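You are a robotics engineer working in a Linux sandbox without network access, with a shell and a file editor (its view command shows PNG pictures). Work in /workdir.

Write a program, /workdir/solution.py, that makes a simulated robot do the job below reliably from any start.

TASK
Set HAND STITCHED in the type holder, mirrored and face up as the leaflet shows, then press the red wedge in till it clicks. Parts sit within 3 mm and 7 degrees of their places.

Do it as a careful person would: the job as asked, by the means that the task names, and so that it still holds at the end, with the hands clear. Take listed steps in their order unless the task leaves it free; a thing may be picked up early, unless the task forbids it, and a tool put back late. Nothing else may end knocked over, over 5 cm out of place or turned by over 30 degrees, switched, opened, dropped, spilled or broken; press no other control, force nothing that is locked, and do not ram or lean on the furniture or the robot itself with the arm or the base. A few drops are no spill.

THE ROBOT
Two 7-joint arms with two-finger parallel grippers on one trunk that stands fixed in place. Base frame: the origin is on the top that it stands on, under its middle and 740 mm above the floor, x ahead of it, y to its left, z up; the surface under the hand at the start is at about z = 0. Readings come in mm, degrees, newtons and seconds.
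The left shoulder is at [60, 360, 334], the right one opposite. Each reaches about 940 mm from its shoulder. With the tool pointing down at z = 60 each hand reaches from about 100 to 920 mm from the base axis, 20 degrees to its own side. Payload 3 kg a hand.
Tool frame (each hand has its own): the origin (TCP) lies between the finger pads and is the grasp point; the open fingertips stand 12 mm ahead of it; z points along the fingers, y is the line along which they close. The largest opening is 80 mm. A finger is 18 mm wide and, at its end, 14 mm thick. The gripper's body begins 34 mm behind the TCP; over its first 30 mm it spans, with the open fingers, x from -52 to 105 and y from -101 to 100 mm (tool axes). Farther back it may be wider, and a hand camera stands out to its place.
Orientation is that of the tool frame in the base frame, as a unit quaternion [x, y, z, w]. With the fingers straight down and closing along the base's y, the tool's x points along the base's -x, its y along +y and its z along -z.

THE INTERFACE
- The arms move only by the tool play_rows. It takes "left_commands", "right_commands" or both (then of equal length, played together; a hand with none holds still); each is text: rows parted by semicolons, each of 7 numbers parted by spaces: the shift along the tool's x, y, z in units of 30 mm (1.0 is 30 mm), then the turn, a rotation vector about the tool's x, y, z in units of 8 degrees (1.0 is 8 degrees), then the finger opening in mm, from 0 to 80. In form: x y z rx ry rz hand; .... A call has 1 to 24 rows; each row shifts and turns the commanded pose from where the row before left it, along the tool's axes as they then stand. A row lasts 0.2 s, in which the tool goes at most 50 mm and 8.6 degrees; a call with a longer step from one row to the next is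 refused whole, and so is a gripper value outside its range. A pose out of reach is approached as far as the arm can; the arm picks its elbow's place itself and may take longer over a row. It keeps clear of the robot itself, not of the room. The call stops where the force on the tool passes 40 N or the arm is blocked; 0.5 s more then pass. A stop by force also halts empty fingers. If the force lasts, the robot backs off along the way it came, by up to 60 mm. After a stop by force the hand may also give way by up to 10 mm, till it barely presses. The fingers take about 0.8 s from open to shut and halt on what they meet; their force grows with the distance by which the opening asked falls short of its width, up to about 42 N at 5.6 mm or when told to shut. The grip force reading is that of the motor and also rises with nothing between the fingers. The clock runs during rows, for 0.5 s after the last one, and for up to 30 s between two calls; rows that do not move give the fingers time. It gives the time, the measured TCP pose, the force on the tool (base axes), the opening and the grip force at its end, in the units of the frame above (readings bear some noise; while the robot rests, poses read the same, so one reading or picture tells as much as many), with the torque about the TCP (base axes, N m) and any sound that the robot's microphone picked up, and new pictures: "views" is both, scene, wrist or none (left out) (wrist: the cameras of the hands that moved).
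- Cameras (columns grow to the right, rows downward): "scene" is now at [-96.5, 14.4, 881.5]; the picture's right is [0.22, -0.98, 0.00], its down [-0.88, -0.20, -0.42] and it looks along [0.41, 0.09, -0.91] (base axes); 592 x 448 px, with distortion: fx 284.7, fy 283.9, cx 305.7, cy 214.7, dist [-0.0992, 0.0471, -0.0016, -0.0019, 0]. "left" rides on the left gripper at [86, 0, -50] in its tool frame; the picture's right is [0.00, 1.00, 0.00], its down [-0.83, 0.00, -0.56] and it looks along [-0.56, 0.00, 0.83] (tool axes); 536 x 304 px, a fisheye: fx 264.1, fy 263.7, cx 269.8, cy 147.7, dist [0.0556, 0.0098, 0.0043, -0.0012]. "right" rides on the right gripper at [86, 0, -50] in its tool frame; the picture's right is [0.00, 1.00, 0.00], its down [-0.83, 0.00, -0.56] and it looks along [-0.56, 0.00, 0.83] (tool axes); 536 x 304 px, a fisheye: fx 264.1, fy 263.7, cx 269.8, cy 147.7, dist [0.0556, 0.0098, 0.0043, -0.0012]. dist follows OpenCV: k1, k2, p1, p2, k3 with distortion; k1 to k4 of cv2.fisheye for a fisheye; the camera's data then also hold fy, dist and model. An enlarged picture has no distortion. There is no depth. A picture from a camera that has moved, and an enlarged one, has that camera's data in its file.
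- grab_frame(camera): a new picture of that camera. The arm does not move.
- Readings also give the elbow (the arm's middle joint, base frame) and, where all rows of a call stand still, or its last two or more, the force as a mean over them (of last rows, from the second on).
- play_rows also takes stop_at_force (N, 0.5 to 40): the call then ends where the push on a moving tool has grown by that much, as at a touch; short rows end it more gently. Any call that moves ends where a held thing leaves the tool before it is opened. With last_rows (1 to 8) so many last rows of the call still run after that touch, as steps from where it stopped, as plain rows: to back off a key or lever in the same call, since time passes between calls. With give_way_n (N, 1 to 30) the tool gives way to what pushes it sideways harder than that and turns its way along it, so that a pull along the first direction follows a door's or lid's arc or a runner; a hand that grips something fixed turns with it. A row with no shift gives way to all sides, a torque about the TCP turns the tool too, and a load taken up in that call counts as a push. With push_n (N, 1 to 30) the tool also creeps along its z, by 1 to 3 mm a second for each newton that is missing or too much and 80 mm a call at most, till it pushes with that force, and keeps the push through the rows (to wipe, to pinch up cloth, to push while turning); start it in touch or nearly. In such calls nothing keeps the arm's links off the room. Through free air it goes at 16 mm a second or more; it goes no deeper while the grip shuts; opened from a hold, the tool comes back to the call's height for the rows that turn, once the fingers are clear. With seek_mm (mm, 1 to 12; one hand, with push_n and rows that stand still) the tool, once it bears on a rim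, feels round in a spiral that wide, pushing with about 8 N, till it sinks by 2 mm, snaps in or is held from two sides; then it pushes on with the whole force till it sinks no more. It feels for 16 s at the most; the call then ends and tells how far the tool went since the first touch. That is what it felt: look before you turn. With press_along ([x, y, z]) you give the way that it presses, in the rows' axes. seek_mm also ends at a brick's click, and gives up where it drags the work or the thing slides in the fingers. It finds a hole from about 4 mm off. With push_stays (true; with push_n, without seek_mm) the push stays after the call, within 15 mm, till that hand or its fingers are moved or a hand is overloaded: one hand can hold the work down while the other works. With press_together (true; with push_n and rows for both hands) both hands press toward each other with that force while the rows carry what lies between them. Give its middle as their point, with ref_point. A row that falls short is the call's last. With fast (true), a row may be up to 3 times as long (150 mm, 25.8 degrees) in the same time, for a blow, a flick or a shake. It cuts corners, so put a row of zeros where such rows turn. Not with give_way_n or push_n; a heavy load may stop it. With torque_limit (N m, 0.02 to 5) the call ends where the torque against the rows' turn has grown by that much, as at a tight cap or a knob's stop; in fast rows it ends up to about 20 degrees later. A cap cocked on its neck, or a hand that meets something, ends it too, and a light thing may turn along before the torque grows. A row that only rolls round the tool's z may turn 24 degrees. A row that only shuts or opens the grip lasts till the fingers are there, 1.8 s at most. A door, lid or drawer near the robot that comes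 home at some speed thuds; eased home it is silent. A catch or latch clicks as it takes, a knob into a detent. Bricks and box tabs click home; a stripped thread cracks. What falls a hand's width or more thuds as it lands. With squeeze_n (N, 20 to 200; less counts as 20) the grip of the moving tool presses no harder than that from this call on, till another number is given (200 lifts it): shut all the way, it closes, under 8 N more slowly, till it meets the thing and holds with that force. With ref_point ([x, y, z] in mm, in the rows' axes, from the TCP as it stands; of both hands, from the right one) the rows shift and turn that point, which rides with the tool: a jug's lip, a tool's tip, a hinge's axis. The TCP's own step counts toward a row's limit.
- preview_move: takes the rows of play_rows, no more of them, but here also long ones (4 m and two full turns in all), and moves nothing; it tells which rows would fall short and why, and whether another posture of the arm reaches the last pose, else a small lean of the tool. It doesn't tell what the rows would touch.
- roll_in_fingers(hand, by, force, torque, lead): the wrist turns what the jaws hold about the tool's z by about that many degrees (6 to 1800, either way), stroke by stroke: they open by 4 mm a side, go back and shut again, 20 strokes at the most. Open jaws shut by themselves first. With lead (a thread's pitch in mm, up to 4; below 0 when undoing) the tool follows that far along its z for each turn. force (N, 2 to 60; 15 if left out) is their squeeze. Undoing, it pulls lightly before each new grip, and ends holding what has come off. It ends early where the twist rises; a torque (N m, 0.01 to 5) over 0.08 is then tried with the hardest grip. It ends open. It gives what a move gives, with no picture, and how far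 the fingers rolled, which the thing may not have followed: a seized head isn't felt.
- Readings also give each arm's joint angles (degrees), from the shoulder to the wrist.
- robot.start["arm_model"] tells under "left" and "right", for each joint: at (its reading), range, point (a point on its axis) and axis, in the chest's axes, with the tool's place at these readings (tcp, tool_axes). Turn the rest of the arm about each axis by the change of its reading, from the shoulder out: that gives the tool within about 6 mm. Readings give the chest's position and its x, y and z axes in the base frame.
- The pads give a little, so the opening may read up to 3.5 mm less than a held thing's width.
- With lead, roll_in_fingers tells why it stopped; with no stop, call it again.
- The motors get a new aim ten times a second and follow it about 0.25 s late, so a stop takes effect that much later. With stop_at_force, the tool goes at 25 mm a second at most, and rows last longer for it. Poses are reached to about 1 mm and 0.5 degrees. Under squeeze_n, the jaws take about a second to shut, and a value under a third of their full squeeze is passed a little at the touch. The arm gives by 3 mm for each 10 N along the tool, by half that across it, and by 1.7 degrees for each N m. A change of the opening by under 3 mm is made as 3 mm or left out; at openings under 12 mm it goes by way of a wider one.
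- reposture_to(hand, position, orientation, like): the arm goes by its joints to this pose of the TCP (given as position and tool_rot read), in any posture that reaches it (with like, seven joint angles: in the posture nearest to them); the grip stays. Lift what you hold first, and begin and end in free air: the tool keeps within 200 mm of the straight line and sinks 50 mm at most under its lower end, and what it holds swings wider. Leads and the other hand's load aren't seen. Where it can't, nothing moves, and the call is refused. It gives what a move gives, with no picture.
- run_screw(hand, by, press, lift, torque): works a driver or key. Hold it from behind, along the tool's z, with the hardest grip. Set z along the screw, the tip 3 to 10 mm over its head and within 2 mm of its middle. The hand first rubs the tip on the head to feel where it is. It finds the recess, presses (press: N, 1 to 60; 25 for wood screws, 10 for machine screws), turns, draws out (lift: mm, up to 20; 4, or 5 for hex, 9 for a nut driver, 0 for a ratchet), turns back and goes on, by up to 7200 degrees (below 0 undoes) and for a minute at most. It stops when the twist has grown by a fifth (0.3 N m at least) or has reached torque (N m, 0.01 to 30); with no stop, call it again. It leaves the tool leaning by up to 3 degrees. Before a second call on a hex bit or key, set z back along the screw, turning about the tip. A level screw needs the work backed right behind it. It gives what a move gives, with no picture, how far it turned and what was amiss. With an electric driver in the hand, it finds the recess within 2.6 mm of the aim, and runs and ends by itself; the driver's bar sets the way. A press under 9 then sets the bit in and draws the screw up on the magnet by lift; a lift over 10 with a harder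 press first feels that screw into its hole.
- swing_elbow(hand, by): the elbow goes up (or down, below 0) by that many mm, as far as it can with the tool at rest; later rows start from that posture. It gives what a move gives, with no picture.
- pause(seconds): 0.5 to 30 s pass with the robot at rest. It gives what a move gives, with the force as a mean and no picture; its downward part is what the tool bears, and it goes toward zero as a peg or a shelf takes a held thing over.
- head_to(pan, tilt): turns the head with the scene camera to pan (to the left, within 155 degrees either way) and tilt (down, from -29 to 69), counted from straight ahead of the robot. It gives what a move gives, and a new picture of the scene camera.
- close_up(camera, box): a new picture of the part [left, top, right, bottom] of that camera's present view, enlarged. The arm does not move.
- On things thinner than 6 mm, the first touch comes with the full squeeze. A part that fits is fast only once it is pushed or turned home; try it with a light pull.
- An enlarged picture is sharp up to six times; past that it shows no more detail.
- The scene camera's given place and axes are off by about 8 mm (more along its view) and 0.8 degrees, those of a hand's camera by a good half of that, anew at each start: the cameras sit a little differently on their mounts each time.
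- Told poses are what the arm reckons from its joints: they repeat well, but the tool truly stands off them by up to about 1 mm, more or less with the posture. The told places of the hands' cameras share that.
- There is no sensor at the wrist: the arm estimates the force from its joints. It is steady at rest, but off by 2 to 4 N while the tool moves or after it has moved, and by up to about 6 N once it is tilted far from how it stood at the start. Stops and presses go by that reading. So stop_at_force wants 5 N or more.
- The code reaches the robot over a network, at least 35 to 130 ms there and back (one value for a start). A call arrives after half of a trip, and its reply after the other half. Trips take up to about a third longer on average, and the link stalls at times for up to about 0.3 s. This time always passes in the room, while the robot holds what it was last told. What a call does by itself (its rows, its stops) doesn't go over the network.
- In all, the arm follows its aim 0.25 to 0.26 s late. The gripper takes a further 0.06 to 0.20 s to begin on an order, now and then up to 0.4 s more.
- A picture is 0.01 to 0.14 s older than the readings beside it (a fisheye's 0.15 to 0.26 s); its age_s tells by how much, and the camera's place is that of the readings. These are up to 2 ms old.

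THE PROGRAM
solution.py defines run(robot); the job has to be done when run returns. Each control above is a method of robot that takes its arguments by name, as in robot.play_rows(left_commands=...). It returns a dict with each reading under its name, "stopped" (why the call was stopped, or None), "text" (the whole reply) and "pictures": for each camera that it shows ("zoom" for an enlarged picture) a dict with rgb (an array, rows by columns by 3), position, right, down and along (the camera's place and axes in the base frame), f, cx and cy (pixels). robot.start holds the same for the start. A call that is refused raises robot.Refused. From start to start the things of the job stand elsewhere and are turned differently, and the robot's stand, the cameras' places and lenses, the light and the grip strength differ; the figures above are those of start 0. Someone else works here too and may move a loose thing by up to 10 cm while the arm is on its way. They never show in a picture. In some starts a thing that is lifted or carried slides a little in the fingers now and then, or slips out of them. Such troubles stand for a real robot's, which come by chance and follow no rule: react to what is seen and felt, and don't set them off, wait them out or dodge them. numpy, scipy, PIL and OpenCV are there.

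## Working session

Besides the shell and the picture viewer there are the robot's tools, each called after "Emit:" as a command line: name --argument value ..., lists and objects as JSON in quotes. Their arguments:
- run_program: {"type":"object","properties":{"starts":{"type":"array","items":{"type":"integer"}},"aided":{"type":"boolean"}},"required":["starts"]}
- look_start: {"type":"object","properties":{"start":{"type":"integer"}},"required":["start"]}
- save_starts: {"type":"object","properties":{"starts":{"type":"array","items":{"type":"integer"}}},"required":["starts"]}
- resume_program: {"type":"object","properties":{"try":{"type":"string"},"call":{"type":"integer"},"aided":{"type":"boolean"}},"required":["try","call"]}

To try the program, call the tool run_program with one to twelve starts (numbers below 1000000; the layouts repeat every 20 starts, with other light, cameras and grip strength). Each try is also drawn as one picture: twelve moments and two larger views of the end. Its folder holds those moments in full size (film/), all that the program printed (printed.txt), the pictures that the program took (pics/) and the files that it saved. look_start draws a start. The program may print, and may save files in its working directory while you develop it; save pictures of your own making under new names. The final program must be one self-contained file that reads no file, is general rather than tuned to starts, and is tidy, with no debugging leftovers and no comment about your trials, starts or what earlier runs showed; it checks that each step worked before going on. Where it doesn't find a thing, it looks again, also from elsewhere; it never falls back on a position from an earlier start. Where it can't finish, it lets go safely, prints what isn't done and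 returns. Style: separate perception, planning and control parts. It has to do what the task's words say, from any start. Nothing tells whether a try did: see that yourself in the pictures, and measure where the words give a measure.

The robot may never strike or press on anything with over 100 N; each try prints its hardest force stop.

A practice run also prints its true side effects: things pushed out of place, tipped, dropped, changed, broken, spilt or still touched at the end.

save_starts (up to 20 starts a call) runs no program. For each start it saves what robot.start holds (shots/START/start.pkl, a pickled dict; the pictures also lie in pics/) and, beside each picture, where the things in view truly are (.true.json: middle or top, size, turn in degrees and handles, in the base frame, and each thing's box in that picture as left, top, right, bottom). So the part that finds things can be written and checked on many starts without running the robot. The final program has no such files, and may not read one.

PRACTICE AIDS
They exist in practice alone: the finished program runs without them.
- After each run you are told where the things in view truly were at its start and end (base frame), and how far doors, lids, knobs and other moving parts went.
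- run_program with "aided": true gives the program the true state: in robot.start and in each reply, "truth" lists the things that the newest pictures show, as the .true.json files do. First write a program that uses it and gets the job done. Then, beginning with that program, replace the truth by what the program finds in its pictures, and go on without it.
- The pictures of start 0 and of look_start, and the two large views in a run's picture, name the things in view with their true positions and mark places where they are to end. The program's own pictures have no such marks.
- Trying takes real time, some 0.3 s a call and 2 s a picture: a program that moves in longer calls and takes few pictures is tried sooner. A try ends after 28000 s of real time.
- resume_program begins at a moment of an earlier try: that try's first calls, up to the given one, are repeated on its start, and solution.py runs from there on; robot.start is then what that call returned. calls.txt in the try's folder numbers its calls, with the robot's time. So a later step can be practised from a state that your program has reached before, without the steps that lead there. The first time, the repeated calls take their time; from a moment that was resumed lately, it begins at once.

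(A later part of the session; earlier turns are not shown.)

Emit:
run_program --starts '[5010,5011,5012,5013,5014,5015,5016,5017,5018,5019]' --aided false

```text
start 5010: the program ran to its end; ended at 527 s after 357 calls; force stops 0; side effects: none; picture: runs/044_start5010/film.png
truly, at the start (base frame, mm): type holder middle [310.0, 42.0, 13.0], turned -177.0 degrees; spacer block middle [286.0, -239.0, 15.0], turned -167.0 degrees; letter d type middle [244.0, 360.0, 17.0], turned -89.0 degrees; letter e type middle [310.0, -277.0, 17.0], turned -115.0 degrees; letter c type middle [331.0, -194.0, 17.0], turned -159.0 degrees; letter t type middle [295.0, -155.0, 17.0], turned -95.0 degrees; letter i type middle [345.0, -155.0, 17.0], turned -96.0 degrees; letter t type middle [244.0, 310.0, 17.0], turned -91.0 degrees; letter s type middle [245.0, -155.0, 17.0], turned -88.0 degrees; spacer block middle [294.0, 360.0, 15.0], turned -85.0 degrees; letter d type middle [343.0, 259.0, 17.0], turned -87.0 degrees; letter n type middle [243.0, 260.0, 17.0], turned 92.0 degrees; letter a type middle [293.0, 260.0, 17.0], turned -85.0 degrees; letter h type middle [344.0, 359.0, 17.0], turned -85.0 degrees; spacer block middle [344.0, 309.0, 15.0], turned -2.0 degrees; type leaflet middle [582.0, 98.0, 133.0], turned -82.0 degrees
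truly, at the end (base frame, mm): type holder middle [310.0, 42.0, 13.0], turned -177.0 degrees; spacer block middle [227.0, 37.0, 26.0], turned -176.0 degrees; letter d type middle [282.0, 41.0, 28.0], turned -177.0 degrees; letter e type middle [385.0, 46.0, 28.0], turned -177.0 degrees; letter h type middle [371.0, 45.0, 28.0], turned 3.0 degrees; letter c type middle [357.0, 45.0, 28.0], turned -177.0 degrees; letter t type middle [343.0, 44.0, 28.0], turned -177.0 degrees; letter i type middle [332.0, 43.0, 28.0], turned -177.0 degrees; letter t type middle [320.0, 43.0, 28.0], turned -177.0 degrees; letter s type middle [306.0, 42.0, 28.0], turned -177.0 degrees; spacer block middle [294.0, 41.0, 26.0], turned -177.0 degrees; letter d type middle [399.0, 47.0, 28.0], turned -177.0 degrees; letter n type middle [268.0, 40.0, 28.0], turned -176.0 degrees; letter a type middle [254.0, 39.0, 28.0], turned -176.0 degrees; letter h type middle [240.0, 38.0, 28.0], turned 4.0 degrees; spacer block middle [412.0, 48.0, 26.0], turned 3.0 degrees
The line is set and the wedge has clicked in.

start 5011: the program ran to its end; ended at 944 s after 607 calls; force stops 0; side effects: none; picture: runs/044_start5011/film.png
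truly, at the start (base frame, mm): type holder middle [295.0, 97.0, 13.0], turned 153.0 degrees; spacer block middle [282.0, -250.0, 15.0], turned -42.0 degrees; letter d type middle [254.0, 370.0, 17.0], turned -93.0 degrees; letter e type middle [345.0, -255.0, 17.0], turned -90.0 degrees; letter h type middle [245.0, -255.0, 17.0], turned 92.0 degrees; letter c type middle [331.0, -188.0, 17.0], turned -119.0 degrees; letter t type middle [329.0, -222.0, 17.0], turned 169.0 degrees; letter i type middle [345.0, -155.0, 17.0], turned -96.0 degrees; letter t type middle [250.0, 320.0, 17.0], turned -95.0 degrees; letter s type middle [260.0, -150.0, 17.0], turned 8.0 degrees; spacer block middle [304.0, 366.0, 15.0], turned -89.0 degrees; letter d type middle [346.0, 262.0, 17.0], turned -91.0 degrees; letter n type middle [246.0, 270.0, 17.0], turned 88.0 degrees; letter a type middle [296.0, 266.0, 17.0], turned -89.0 degrees; letter h type middle [354.0, 362.0, 17.0], turned -89.0 degrees; spacer block middle [350.0, 312.0, 15.0], turned -6.0 degrees
truly, at the end (base frame, mm): type holder middle [295.0, 97.0, 13.0], turned 153.0 degrees; spacer block middle [221.0, 134.0, 26.0], turned -27.0 degrees; letter d type middle [270.0, 110.0, 28.0], turned 153.0 degrees; letter e type middle [362.0, 63.0, 28.0], turned 153.0 degrees; letter h type middle [232.0, 129.0, 28.0], turned 153.0 degrees; letter c type middle [337.0, 76.0, 28.0], turned 153.0 degrees; letter t type middle [325.0, 82.0, 28.0], turned 153.0 degrees; letter i type middle [315.0, 88.0, 28.0], turned -27.0 degrees; letter t type middle [304.0, 92.0, 28.0], turned 153.0 degrees; letter s type middle [292.0, 99.0, 28.0], turned 153.0 degrees; spacer block middle [281.0, 105.0, 26.0], turned 153.0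 degrees; letter d type middle [375.0, 57.0, 28.0], turned 153.0 degrees; letter n type middle [257.0, 116.0, 28.0], turned 153.0 degrees; letter a type middle [245.0, 123.0, 28.0], turned 153.0 degrees; letter h type middle [350.0, 70.0, 28.0], turned 153.0 degrees; spacer block middle [386.0, 52.0, 26.0], turned -27.0 degrees
Setback: the type E is not where it was.
Setback: a piece slipped out of the fingers.
The line is set and the wedge has clicked in.

start 5012: the program ran to its end; ended at 614 s after 417 calls; force stops 0; side effects: none; picture: runs/044_start5012/film.png
truly, at the start (base frame, mm): type holder middle [321.0, -13.0, 13.0], turned -15.0 degrees; spacer block middle [325.0, -175.0, 15.0], turned -13.0 degrees; letter d type middle [247.0, 350.0, 17.0], turned -86.0 degrees; letter e type middle [331.0, -265.0, 17.0], turned 43.0 degrees; letter h type middle [299.0, -278.0, 17.0], turned -6.0 degrees; letter c type middle [363.0, -217.0, 17.0], turned 96.0 degrees; letter t type middle [278.0, -159.0, 17.0], turned 114.0 degrees; letter i type middle [358.0, -168.0, 17.0], turned 87.0 degrees; letter t type middle [249.0, 300.0, 17.0], turned -88.0 degrees; letter s type middle [263.0, -258.0, 17.0], turned -89.0 degrees; spacer block middle [297.0, 352.0, 15.0], turned -82.0 degrees; letter d type middle [351.0, 255.0, 17.0], turned -84.0 degrees; letter n type middle [251.0, 250.0, 17.0], turned 95.0 degrees; letter a type middle [301.0, 252.0, 17.0], turned -81.0 degrees; letter h type middle [347.0, 355.0, 17.0], turned -82.0 degrees; spacer block middle [349.0, 305.0, 15.0], turned 1.0 degrees
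truly, at the end (base frame, mm): type holder middle [321.0, -13.0, 13.0], turned -15.0 degrees; spacer block middle [223.0, 12.0, 26.0], turned -15.0 degrees; letter d type middle [349.0, -20.0, 28.0], turned -14.0 degrees; letter e type middle [248.0, 6.0, 28.0], turned -15.0 degrees; letter h type middle [262.0, 2.0, 28.0], turned -15.0 degrees; letter c type middle [275.0, -1.0, 28.0], turned -15.0 degrees; letter t type middle [289.0, -4.0, 28.0], turned -14.0 degrees; letter i type middle [300.0, -7.0, 28.0], turned 166.0 degrees; letter t type middle [311.0, -10.0, 28.0], turned -14.0 degrees; letter s type middle [325.0, -14.0, 28.0], turned -14.0 degrees; spacer block middle [337.0, -17.0, 26.0], turned -14.0 degrees; letter d type middle [235.0, 9.0, 28.0], turned -15.0 degrees; letter n type middle [363.0, -23.0, 28.0], turned 166.0 degrees; letter a type middle [376.0, -27.0, 28.0], turned -14.0 degrees; letter h type middle [390.0, -31.0, 28.0], turned -14.0 degrees; spacer block middle [402.0, -34.0, 26.0], turned -14.0 degrees
Setback: a spacer is not where it was.
The line is set and the wedge has clicked in.

start 5013: the program ran to its end; ended at 541 s after 361 calls; force stops 0; side effects: none; picture: runs/044_start5013/film.png
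truly, at the start (base frame, mm): type holder middle [312.0, 76.0, 13.0], turned 53.0 degrees; spacer block middle [308.0, -272.0, 15.0], turned 151.0 degrees; letter d type middle [238.0, 361.0, 17.0], turned -87.0 degrees; letter e type middle [345.0, -255.0, 17.0], turned -90.0 degrees; letter h type middle [245.0, -255.0, 17.0], turned 92.0 degrees; letter c type middle [345.0, -205.0, 17.0], turned -86.0 degrees; letter t type middle [295.0, -155.0, 17.0], turned -95.0 degrees; letter i type middle [345.0, -155.0, 17.0], turned -96.0 degrees; letter t type middle [239.0, 311.0, 17.0], turned -89.0 degrees; letter s type middle [253.0, -173.0, 17.0], turned -62.0 degrees; spacer block middle [288.0, 362.0, 15.0], turned -83.0 degrees; letter d type middle [341.0, 263.0, 17.0], turned -85.0 degrees; letter n type middle [241.0, 261.0, 17.0], turned 94.0 degrees; letter a type middle [291.0, 262.0, 17.0], turned -83.0 degrees; letter h type middle [338.0, 363.0, 17.0], turned -83.0 degrees; spacer block middle [339.0, 313.0, 15.0], turned 0.0 degrees
truly, at the end (base frame, mm): type holder middle [312.0, 76.0, 13.0], turned 53.0 degrees; spacer block middle [361.0, 143.0, 26.0], turned 53.0 degrees; letter d type middle [329.0, 99.0, 28.0], turned 53.0 degrees; letter e type middle [267.0, 16.0, 28.0], turned 53.0 degrees; letter h type middle [275.0, 27.0, 28.0], turned 53.0 degrees; letter c type middle [284.0, 38.0, 28.0], turned 53.0 degrees; letter t type middle [292.0, 49.0, 28.0], turned 53.0 degrees; letter i type middle [299.0, 59.0, 28.0], turned -127.0 degrees; letter t type middle [306.0, 68.0, 28.0], turned 53.0 degrees; letter s type middle [314.0, 79.0, 28.0], turned 53.0 degrees; spacer block middle [321.0, 89.0, 26.0], turned 53.0 degrees;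 letter d type middle [259.0, 4.0, 28.0], turned 53.0 degrees; letter n type middle [337.0, 110.0, 28.0], turned 53.0 degrees; letter a type middle [346.0, 121.0, 28.0], turned 53.0 degrees; letter h type middle [354.0, 133.0, 28.0], turned -127.0 degrees; spacer block middle [251.0, -6.0, 26.0], turned -127.0 degrees
The line is set and the wedge has clicked in.

start 5014: the program ran to its end; ended at 449 s after 321 calls; force stops 0; side effects: none; picture: runs/044_start5014/film.png
truly, at the start (base frame, mm): type holder middle [300.0, 44.0, 13.0], turned -44.0 degrees; letter e type middle [345.0, -255.0, 17.0], turned -90.0 degrees; letter c type middle [348.0, -225.0, 17.0], turned 32.0 degrees; letter i type middle [345.0, -155.0, 17.0], turned -96.0 degrees; spacer block middle [322.0, 360.0, 15.0], turned -93.0 degrees; letter d type middle [357.0, 253.0, 17.0], turned -95.0 degrees; letter h type middle [371.0, 352.0, 17.0], turned -93.0 degrees; spacer block middle [364.0, 303.0, 15.0], turned -10.0 degrees; type leaflet middle [583.0, 129.0, 133.0], turned -95.0 degrees; letter p type middle [315.0, 310.0, 17.0], turned -103.0 degrees; first type case middle [315.0, 310.0, 5.0], turned -98.0 degrees
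truly, at the end (base frame, mm): type holder middle [300.0, 44.0, 13.0], turned -44.0 degrees; spacer block middle [360.0, -14.0, 26.0], turned -44.0 degrees; letter d type middle [321.0, 24.0, 28.0], turned -44.0 degrees; letter e type middle [246.0, 96.0, 28.0], turned -44.0 degrees; letter h type middle [351.0, -5.0, 28.0], turned 136.0 degrees; letter c type middle [266.0, 77.0, 28.0], turned -44.0 degrees; letter t type middle [293.0, 51.0, 28.0], turned -44.0 degrees; letter i type middle [284.0, 59.0, 28.0], turned -44.0 degrees; letter t type middle [276.0, 67.0, 28.0], turned -44.0 degrees; letter s type middle [303.0, 41.0, 28.0], turned -44.0 degrees; spacer block middle [312.0, 32.0, 26.0], turned -44.0 degrees; letter d type middle [236.0, 106.0, 28.0], turned -44.0 degrees; letter n type middle [331.0, 14.0, 28.0], turned 136.0 degrees; letter a type middle [341.0, 5.0, 28.0], turned -44.0 degrees; letter h type middle [256.0, 86.0, 28.0], turned -44.0 degrees; spacer block middle [227.0, 114.0, 26.0], turned -44.0 degrees
The line is set and the wedge has clicked in.

start 5015: the program ran to its end; ended at 903 s after 574 calls; force stops 0; side effects: none; picture: runs/044_start5015/film.png
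truly, at the start (base frame, mm): type holder middle [336.0, 145.0, 13.0], turned 30.0 degrees; spacer block middle [296.0, -213.0, 15.0], turned -87.0 degrees; letter d type middle [257.0, 411.0, 17.0], turned -88.0 degrees; letter e type middle [346.0, -212.0, 17.0], turned -90.0 degrees; letter c type middle [346.0, -162.0, 17.0], turned -85.0 degrees; letter t type middle [295.0, -113.0, 17.0], turned -95.0 degrees; letter i type middle [358.0, -116.0, 17.0], turned 7.0 degrees; letter t type middle [257.0, 361.0, 17.0], turned -90.0 degrees; spacer block middle [307.0, 411.0, 15.0], turned -84.0 degrees; letter d type middle [357.0, 311.0, 17.0], turned -86.0 degrees; letter n type middle [257.0, 311.0, 17.0], turned 93.0 degrees; letter a type middle [307.0, 311.0, 17.0], turned -84.0 degrees; letter h type middle [357.0, 411.0, 17.0], turned -84.0 degrees; spacer block middle [357.0, 361.0, 15.0], turned -1.0 degrees; locking wedge middle [243.0, -151.0, 13.0], turned 144.0 degrees; type leaflet middle [593.0, 90.0, 133.0], turned -91.0 degrees
truly, at the end (base frame, mm): type holder middle [336.0, 145.0, 13.0], turned 30.0 degrees; spacer block middle [349.0, 153.0, 26.0], turned -150.0 degrees; letter d type middle [360.0, 159.0, 28.0], turned 30.0 degrees; letter e type middle [270.0, 107.0, 28.0], turned 30.0 degrees; letter h type middle [283.0, 114.0, 28.0], turned 30.0 degrees; letter c type middle [294.0, 121.0, 28.0], turned 30.0 degrees; letter t type middle [307.0, 128.0, 28.0], turned 30.0 degrees; letter i type middle [316.0, 134.0, 28.0], turned 30.0 degrees; letter t type middle [326.0, 140.0, 28.0], turned 30.0 degrees; letter s type middle [338.0, 147.0, 28.0], turned 30.0 degrees; spacer block middle [407.0, 187.0, 26.0], turned 30.0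 degrees; letter d type middle [258.0, 100.0, 28.0], turned 30.0 degrees; letter n type middle [372.0, 166.0, 28.0], turned -150.0 degrees; letter a type middle [384.0, 174.0, 28.0], turned 30.0 degrees; letter h type middle [397.0, 180.0, 28.0], turned 30.0 degrees; spacer block middle [248.0, 93.0, 26.0], turned -150.0 degrees
Setback: a piece slipped out of the fingers.
The line is set and the wedge has clicked in.

start 5016: the program ran to its end; ended at 801 s after 505 calls; force stops 0; side effects: none; picture: runs/044_start5016/film.png
truly, at the start (base frame, mm): type holder middle [247.0, 179.0, 13.0], turned -40.0 degrees; letter d type middle [261.0, 470.0, 17.0], turned -95.0 degrees; letter e type middle [350.0, -170.0, 17.0], turned 42.0 degrees; letter c type middle [342.0, -123.0, 17.0], turned -91.0 degrees; letter i type middle [338.0, -82.0, 17.0], turned 146.0 degrees; letter t type middle [255.0, 420.0, 17.0], turned -97.0 degrees; spacer block middle [310.0, 464.0, 15.0], turned -91.0 degrees; letter d type middle [348.0, 359.0, 17.0], turned -93.0 degrees; letter n type middle [249.0, 371.0, 17.0], turned 86.0 degrees; letter a type middle [298.0, 365.0, 17.0], turned -91.0 degrees; letter h type middle [360.0, 458.0, 17.0], turned -91.0 degrees; spacer block middle [354.0, 408.0, 15.0], turned -8.0 degrees; type leaflet middle [606.0, 180.0, 133.0], turned -89.0 degrees; letter p type middle [304.0, 414.0, 17.0], turned -101.0 degrees; first type case middle [304.0, 414.0, 5.0], turned -97.0 degrees; second type case middle [292.0, -118.0, 5.0], turned -96.0 degrees
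truly, at the end (base frame, mm): type holder middle [247.0, 179.0, 13.0], turned -40.0 degrees; spacer block middle [259.0, 168.0, 26.0], turned -40.0 degrees; letter d type middle [269.0, 160.0, 28.0], turned -40.0 degrees; letter e type middle [189.0, 227.0, 28.0], turned -40.0 degrees; letter h type middle [200.0, 218.0, 28.0], turned -40.0 degrees; letter c type middle [211.0, 209.0, 28.0], turned -40.0 degrees; letter t type middle [221.0, 200.0, 28.0], turned -40.0 degrees; letter i type middle [230.0, 193.0, 28.0], turned 140.0 degrees; letter t type middle [239.0, 185.0, 28.0], turned -40.0 degrees; letter s type middle [250.0, 177.0, 28.0], turned -40.0 degrees; spacer block middle [311.0, 125.0, 26.0], turned -40.0 degrees; letter d type middle [179.0, 236.0, 28.0], turned -40.0 degrees; letter n type middle [280.0, 151.0, 28.0], turned 140.0 degrees; letter a type middle [290.0, 142.0, 28.0], turned -40.0 degrees; letter h type middle [301.0, 133.0, 28.0], turned -40.0 degrees; spacer block middle [169.0, 244.0, 26.0], turned -40.0 degrees
The line is set and the wedge has clicked in.

start 5017: the program ran to its end; ended at 546 s after 376 calls; force stops 0; side effects: none; picture: runs/044_start5017/film.png
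truly, at the start (base frame, mm): type holder middle [290.0, 108.0, 13.0], turned -32.0 degrees; spacer block middle [281.0, -242.0, 15.0], turned 14.0 degrees; letter d type middle [228.0, 359.0, 17.0], turned -85.0 degrees; letter e type middle [325.0, -269.0, 17.0], turned 18.0 degrees; letter h type middle [342.0, -236.0, 17.0], turned 136.0 degrees; letter c type middle [364.0, -204.0, 17.0], turned 36.0 degrees; letter t type middle [315.0, -173.0, 17.0], turned 70.0 degrees; letter i type middle [349.0, -164.0, 17.0], turned -104.0 degrees; letter t type middle [231.0, 309.0, 17.0], turned -87.0 degrees; letter s type middle [249.0, -274.0, 17.0], turned -25.0 degrees; spacer block middle [277.0, 362.0, 15.0], turned -81.0 degrees; letter d type middle [333.0, 265.0, 17.0], turned -83.0 degrees; letter n type middle [234.0, 259.0, 17.0], turned 96.0 degrees; letter a type middle [284.0, 262.0, 17.0], turned -81.0 degrees; letter h type middle [327.0, 365.0, 17.0], turned -81.0 degrees; spacer block middle [330.0, 315.0, 15.0], turned 2.0 degrees
truly, at the end (base frame, mm): type holder middle [290.0, 108.0, 13.0], turned -32.0 degrees; spacer block middle [360.0, 64.0, 26.0], turned 148.0 degrees; letter d type middle [314.0, 93.0, 28.0], turned -32.0 degrees; letter e type middle [226.0, 148.0, 28.0], turned -32.0 degrees; letter h type middle [349.0, 71.0, 28.0], turned 148.0 degrees; letter c type middle [250.0, 133.0, 28.0], turned -32.0 degrees; letter t type middle [281.0, 114.0, 28.0], turned -32.0 degrees; letter i type middle [271.0, 120.0, 28.0], turned 148.0 degrees; letter t type middle [261.0, 126.0, 28.0], turned -32.0 degrees; letter s type middle [293.0, 106.0, 28.0], turned -32.0 degrees; spacer block middle [303.0, 100.0, 26.0], turned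 -32.0 degrees; letter d type middle [214.0, 156.0, 28.0], turned -32.0 degrees; letter n type middle [326.0, 86.0, 28.0], turned 148.0 degrees; letter a type middle [338.0, 78.0, 28.0], turned -32.0 degrees; letter h type middle [237.0, 141.0, 28.0], turned -32.0 degrees; spacer block middle [203.0, 162.0, 26.0], turned -32.0 degrees
The line is set and the wedge has clicked in.

start 5018: the program ran to its end; ended at 753 s after 492 calls; force stops 0; side effects: none; picture: runs/044_start5018/film.png
truly, at the start (base frame, mm): type holder middle [348.0, -80.0, 13.0], turned -133.0 degrees; spacer block middle [322.0, -376.0, 15.0], turned 169.0 degrees; letter d type middle [250.0, 239.0, 17.0], turned -100.0 degrees; letter e type middle [248.0, -341.0, 17.0], turned 11.0 degrees; letter h type middle [249.0, -375.0, 17.0], turned -95.0 degrees; letter c type middle [345.0, -305.0, 17.0], turned -86.0 degrees; letter t type middle [295.0, -255.0, 17.0], turned -95.0 degrees; letter i type middle [345.0, -255.0, 17.0], turned -96.0 degrees; letter t type middle [239.0, 190.0, 17.0], turned -103.0 degrees; letter s type middle [245.0, -255.0, 17.0], turned -88.0 degrees; spacer block middle [298.0, 229.0, 15.0], turned -96.0 degrees; letter d type middle [326.0, 121.0, 17.0], turned -98.0 degrees; letter n type middle [229.0, 142.0, 17.0], turned 81.0 degrees; letter a type middle [277.0, 131.0, 17.0], turned -96.0 degrees; letter h type middle [347.0, 218.0, 17.0], turned -96.0 degrees; spacer block middle [337.0, 169.0, 15.0], turned -13.0 degrees
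truly, at the end (base frame, mm): type holder middle [348.0, -80.0, 13.0], turned -133.0 degrees; spacer block middle [337.0, -92.0, 26.0], turned -133.0 degrees; letter d type middle [329.0, -101.0, 28.0], turned -133.0 degrees; letter e type middle [399.0, -25.0, 28.0], turned -133.0 degrees; letter h type middle [300.0, -132.0, 28.0], turned -133.0 degrees; letter c type middle [380.0, -45.0, 28.0], turned -133.0 degrees; letter t type middle [371.0, -56.0, 28.0], turned -133.0 degrees; letter i type middle [363.0, -64.0, 28.0], turned -133.0 degrees; letter t type middle [355.0, -72.0, 28.0], turned -133.0 degrees; letter s type middle [346.0, -82.0, 28.0], turned -133.0 degrees; spacer block middle [417.0, -5.0, 26.0], turned -133.0 degrees; letter d type middle [409.0, -14.0, 28.0], turned -133.0 degrees; letter n type middle [319.0, -111.0, 28.0], turned 47.0 degrees; letter a type middle [310.0, -121.0, 28.0], turned -133.0 degrees; letter h type middle [390.0, -35.0, 28.0], turned -133.0 degrees; spacer block middle [292.0, -141.0, 26.0], turned -133.0 degrees
Setback: the type H is not where it was.
The line is set and the wedge has clicked in.

start 5019: the program ran to its end; ended at 741 s after 470 calls; force stops 0; side effects: none; picture: runs/044_start5019/film.png
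truly, at the start (base frame, mm): type holder middle [263.0, -63.0, 13.0], turned -166.0 degrees; spacer block middle [293.0, -378.0, 15.0], turned 3.0 degrees; letter d type middle [236.0, 256.0, 17.0], turned -81.0 degrees; letter e type middle [328.0, -340.0, 17.0], turned 1.0 degrees; letter h type middle [245.0, -355.0, 17.0], turned 92.0 degrees; letter c type middle [367.0, -302.0, 17.0], turned -131.0 degrees; letter t type middle [292.0, -273.0, 17.0], turned -153.0 degrees; letter i type middle [329.0, -272.0, 17.0], turned -1.0 degrees; letter t type middle [242.0, 206.0, 17.0], turned -83.0 degrees; letter s type middle [245.0, -255.0, 17.0], turned -88.0 degrees; spacer block middle [286.0, 262.0, 15.0], turned -77.0 degrees; letter d type middle [348.0, 169.0, 17.0], turned -79.0 degrees; letter n type middle [249.0, 156.0, 17.0], turned 100.0 degrees; letter a type middle [298.0, 163.0, 17.0], turned -77.0 degrees; letter h type middle [335.0, 268.0, 17.0], turned -77.0 degrees; spacer block middle [342.0, 219.0, 15.0], turned 6.0 degrees
truly, at the end (base frame, mm): type holder middle [263.0, -63.0, 13.0], turned -166.0 degrees; spacer block middle [362.0, -39.0, 26.0], turned 14.0 degrees; letter d type middle [235.0, -70.0, 28.0], turned -166.0 degrees; letter e type middle [336.0, -45.0, 28.0], turned -166.0 degrees; letter h type middle [195.0, -80.0, 28.0], turned 14.0 degrees; letter c type middle [309.0, -52.0, 28.0], turned -166.0 degrees; letter t type middle [273.0, -60.0, 28.0], turned -166.0 degrees; letter i type middle [284.0, -58.0, 28.0], turned 14.0 degrees; letter t type middle [296.0, -55.0, 28.0], turned -166.0 degrees; letter s type middle [260.0, -64.0, 28.0], turned -166.0 degrees; spacer block middle [248.0, -66.0, 26.0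], turned -166.0 degrees; letter d type middle [350.0, -42.0, 28.0], turned -166.0 degrees; letter n type middle [222.0, -73.0, 28.0], turned -166.0 degrees; letter a type middle [208.0, -76.0, 28.0], turned -166.0 degrees; letter h type middle [323.0, -49.0, 28.0], turned -166.0 degrees; spacer block middle [183.0, -83.0, 26.0], turned 14.0 degrees
The line is set and the wedge has clicked in.
```

```bash
cd /workdir && md5sum solution.py && cat dev/lastpics.py && python dev/lastpics.py 044 && ls runs | tail -25
```

```text
18646f8b2fcb47013821e88e40211e19  solution.py
# python dev/lastpics.py RUN : the last two close-ups of each untraced try
exec(open('/workdir/dev/ld.py').read())
ims=[]
for r in sorted(glob.glob(f'/workdir/runs/{sys.argv[1]}*')):
    fs=sorted(glob.glob(r+'/pics/*_zoom.png'),key=lambda f:int(f.split('/')[-1].split('_')[0]))[-2:]
    ims+=[label(cv2.imread(f),r.split('start')[-1]) for f in fs]
sheet(ims,6,scale=.5)
033_start5005
033_start5006
033_start5007
033_start5008
033_start5009
034_start5005
035_start5005
036_start5005
037_start5005
038_start5005
039_start5005
040_start5005
041_start5005
042_start5005
043_start5005
044_start5010
044_start5011
044_start5012
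044_start5013
044_start5014
044_start5015
044_start5016
044_start5017
044_start5018
044_start5019
```

View /workdir/v.png

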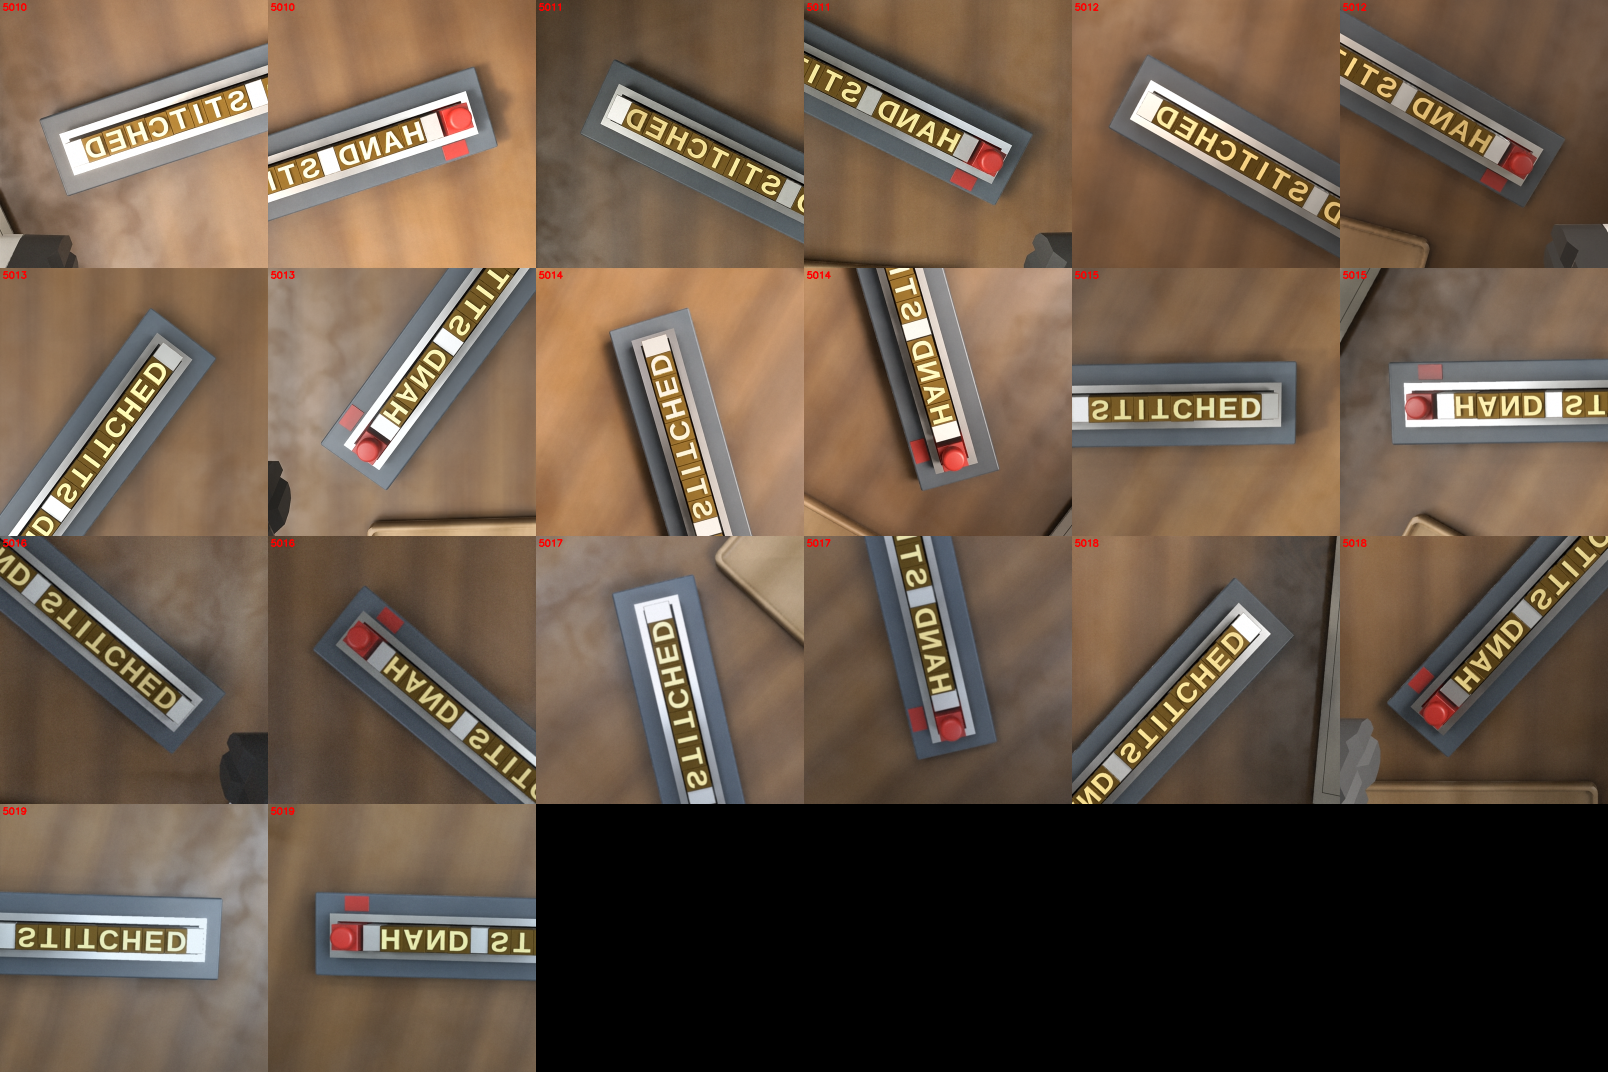

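```bash
cd /workdir && ls runs/044_start5010 runs/044_start5010/film; cat runs/044_start5011/printed.txt; cat runs/044_start5015/printed.txt
```

```text
runs/044_start5010:
calls.txt
film
film.png
pics
printed.txt
solution.py

runs/044_start5010/film:
00_0s.png
01_25s.png
02_62s.png
03_87s.png
04_113s.png
05_145s.png
06_181s.png
07_227s.png
08_287s.png
09_360s.png
10_445s.png
11_527s.png
Setback: the type E is not where it was.
Setback: a piece slipped out of the fingers.
The line is set and the wedge has clicked in.
Setback: a piece slipped out of the fingers.
The line is set and the wedge has clicked in.
```

```bash
cd /workdir
cat > /tmp/chk.py <<'E'
import numpy as np
T={
5010:((310,42,-177),"_ 227 37 -176;d 282 41 -177;e 385 46 -177;h 371 45 3;c 357 45 -177;t 343 44 -177;i 332 43 -177;t 320 43 -177;s 306 42 -177;_ 294 41 -177;d 399 47 -177;n 268 40 -176;a 254 39 -176;h 240 38 4;_ 412 48 3"),
5011:((295,97,153),"_ 221 134 -27;d 270 110 153;e 362 63 153;h 232 129 153;c 337 76 153;t 325 82 153;i 315 88 -27;t 304 92 153;s 292 99 153;_ 281 105 153;d 375 57 153;n 257 116 153;a 245 123 153;h 350 70 153;_ 386 52 -27"),
5012:((321,-13,-15),"_ 223 12 -15;d 349 -20 -14;e 248 6 -15;h 262 2 -15;c 275 -1 -15;t 289 -4 -14;i 300 -7 166;t 311 -10 -14;s 325 -14 -14;_ 337 -17 -14;d 235 9 -15;n 363 -23 166;a 376 -27 -14;h 390 -31 -14;_ 402 -34 -14"),
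5013:((312,76,53),"_ 361 143 53;d 329 99 53;e 267 16 53;h 275 27 53;c 284 38 53;t 292 49 53;i 299 59 -127;t 306 68 53;s 314 79 53;_ 321 89 53;d 259 4 53;n 337 110 53;a 346 121 53;h 354 133 -127;_ 251 -6 -127"),
5014:((300,44,-44),"_ 360 -14 -44;d 321 24 -44;e 246 96 -44;h 351 -5 136;c 266 77 -44;t 293 51 -44;i 284 59 -44;t 276 67 -44;s 303 41 -44;_ 312 32 -44;d 236 106 -44;n 331 14 136;a 341 5 -44;h 256 86 -44;_ 227 114 -44"),
5015:((336,145,30),"_ 349 153 -150;d 360 159 30;e 270 107 30;h 283 114 30;c 294 121 30;t 307 128 30;i 316 134 30;t 326 140 30;s 338 147 30;_ 407 187 30;d 258 100 30;n 372 166 -150;a 384 174 30;h 397 180 30;_ 248 93 -150"),
5016:((247,179,-40),"_ 259 168 -40;d 269 160 -40;e 189 227 -40;h 200 218 -40;c 211 209 -40;t 221 200 -40;i 230 193 140;t 239 185 -40;s 250 177 -40;_ 311 125 -40;d 179 236 -40;n 280 151 140;a 290 142 -40;h 301 133 -40;_ 169 244 -40"),
5017:((290,108,-32),"_ 360 64 148;d 314 93 -32;e 226 148 -32;h 349 71 148;c 250 133 -32;t 281 114 -32;i 271 120 148;t 261 126 -32;s 293 106 -32;_ 303 100 -32;d 214 156 -32;n 326 86 148;a 338 78 -32;h 237 141 -32;_ 203 162 -32"),
5018:((348,-80,-133),"_ 337 -92 -133;d 329 -101 -133;e 399 -25 -133;h 300 -132 -133;c 380 -45 -133;t 371 -56 -133;i 363 -64 -133;t 355 -72 -133;s 346 -82 -133;_ 417 -5 -133;d 409 -14 -133;n 319 -111 47;a 310 -121 -133;h 390 -35 -133;_ 292 -141 -133"),
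5019:((263,-63,-166),"_ 362 -39 14;d 235 -70 -166;e 336 -45 -166;h 195 -80 14;c 309 -52 -166;t 273 -60 -166;i 284 -58 14;t 296 -55 -166;s 260 -64 -166;_ 248 -66 -166;d 350 -42 -166;n 222 -73 -166;a 208 -76 -166;h 323 -49 -166;_ 183 -83 14"),
}
want="_dehctits_dnah_"; W={'_':11,'i':9}
w=np.array([W.get(c,14) for c in want]); goal=-107+np.cumsum(w)-w/2
for s,((x,y,a),t) in T.items():
    c,n=np.cos(np.radians(a)),np.sin(np.radians(a)); P=[]
    for p in t.split(';'):
        k,px,py,pa=p.split(); dx,dy=float(px)-x,float(py)-y
        per=180 if k in '_hins' else 360
        P.append((c*dx+n*dy,-n*dx+c*dy,(float(pa)-a+per/2)%per-per/2,k))
    P.sort(); o=''.join(p[3] for p in P); A=np.array([p[:3] for p in P])
    print(s,o,o==want,'along %.1f across %.1f turn %.0f'%(abs(A[:,0]-goal).max(),abs(A[:,1]).max(),abs(A[:,2]).max()))
E
python /tmp/chk.py; tail -8 runs/044_start5010/calls.txt | cut -c1-200; grep -n "snap\|heard" solution.py
```

```text
5010 _dehctits_dnah_ True along 1.0 across 0.7 turn 1
5011 _dehctits_dnah_ True along 0.8 across 1.2 turn 0
5012 _dehctits_dnah_ True along 0.5 across 1.2 turn 1
5013 _dehctits_dnah_ True along 0.8 across 1.2 turn 0
5014 _dehctits_dnah_ True along 0.5 across 0.4 turn 0
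5015 _dehctits_dnah_ True along 1.4 across 1.1 turn 0
5016 _dehctits_dnah_ True along 0.5 across 0.7 turn 0
5017 _dehctits_dnah_ True along 1.4 across 0.4 turn 0
5018 _dehctits_dnah_ True along 1.2 across 0.7 turn 0
5019 _dehctits_dnah_ True along 1.2 across 0.9 turn 0
349 517.0 s play_rows
350 519.6 s reposture_to
351 522.3 s reposture_to
352 523.1 s play_rows
353 523.1 s close_up
354 523.2 s close_up
355 524.2 s play_rows
356 526.9 s reposture_to
1616:        self.heard = ""
1628:        self.heard += str(reply.get("heard") or "")
2051:        hand.opening, hand.heard = 0, ""
2056:            if "snap" in hand.heard or "click" in hand.heard or hand.force[2] > 32.0:
2059:        self.locked = "snap" in hand.heard or "click" in hand.heard
```

View /workdir/runs/044_start5015/film.png

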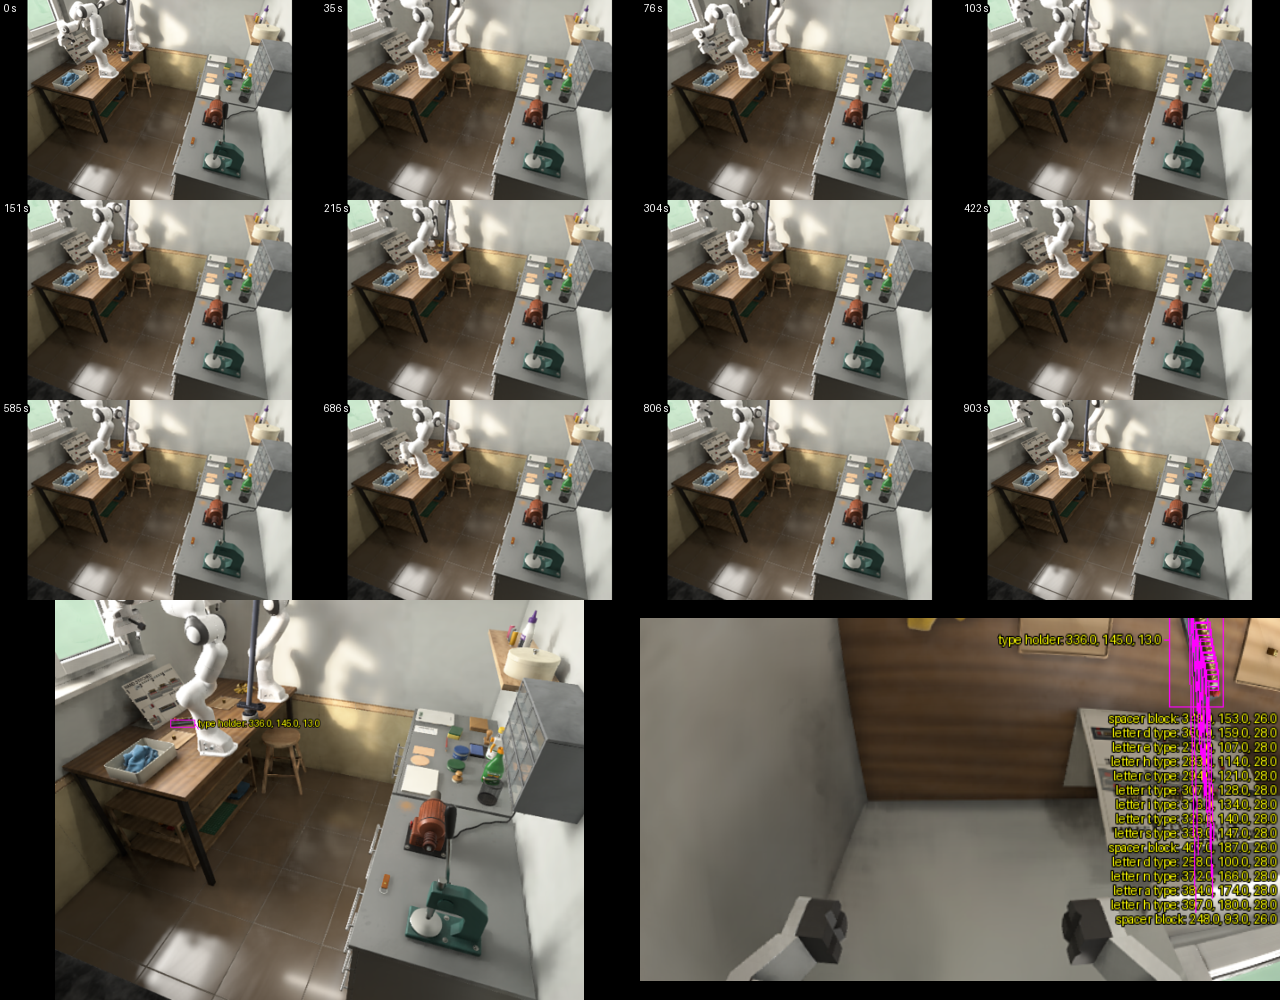

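```bash
cd /workdir && md5sum solution.py runs/044_start5019/solution.py runs/033_start5000/solution.py && python -m py_compile solution.py && grep -n "^import\|^from" solution.py && grep -nE "open\(|pickle|truth|imread|imwrite|np\.load|np\.save" solution.py; cat runs/033_start500*/printed.txt runs/044_start501*/printed.txt | sed -E 's/Setback: .* is not where it was\./Setback: not where it was/' | sort | uniq -c; grep -l "slipped" runs/033_start500*/printed.txt runs/044_start501*/printed.txt | wc -l; grep -l "not where" runs/033_start500*/printed.txt runs/044_start501*/printed.txt | wc -l
```

```text
18646f8b2fcb47013821e88e40211e19  solution.py
18646f8b2fcb47013821e88e40211e19  runs/044_start5019/solution.py
18646f8b2fcb47013821e88e40211e19  runs/033_start5000/solution.py
6:import copy
7:from collections import Counter
8:from contextlib import suppress
9:from dataclasses import dataclass, field, replace
10:from functools import cached_property, lru_cache
11:from itertools import product
13:import cv2
14:import numpy as np
15:from scipy import ndimage
16:from scipy.spatial.transform import Rotation
      9 Setback: a piece slipped out of the fingers.
     10 Setback: not where it was
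     20 The line is set and the wedge has clicked in.
6
10
```

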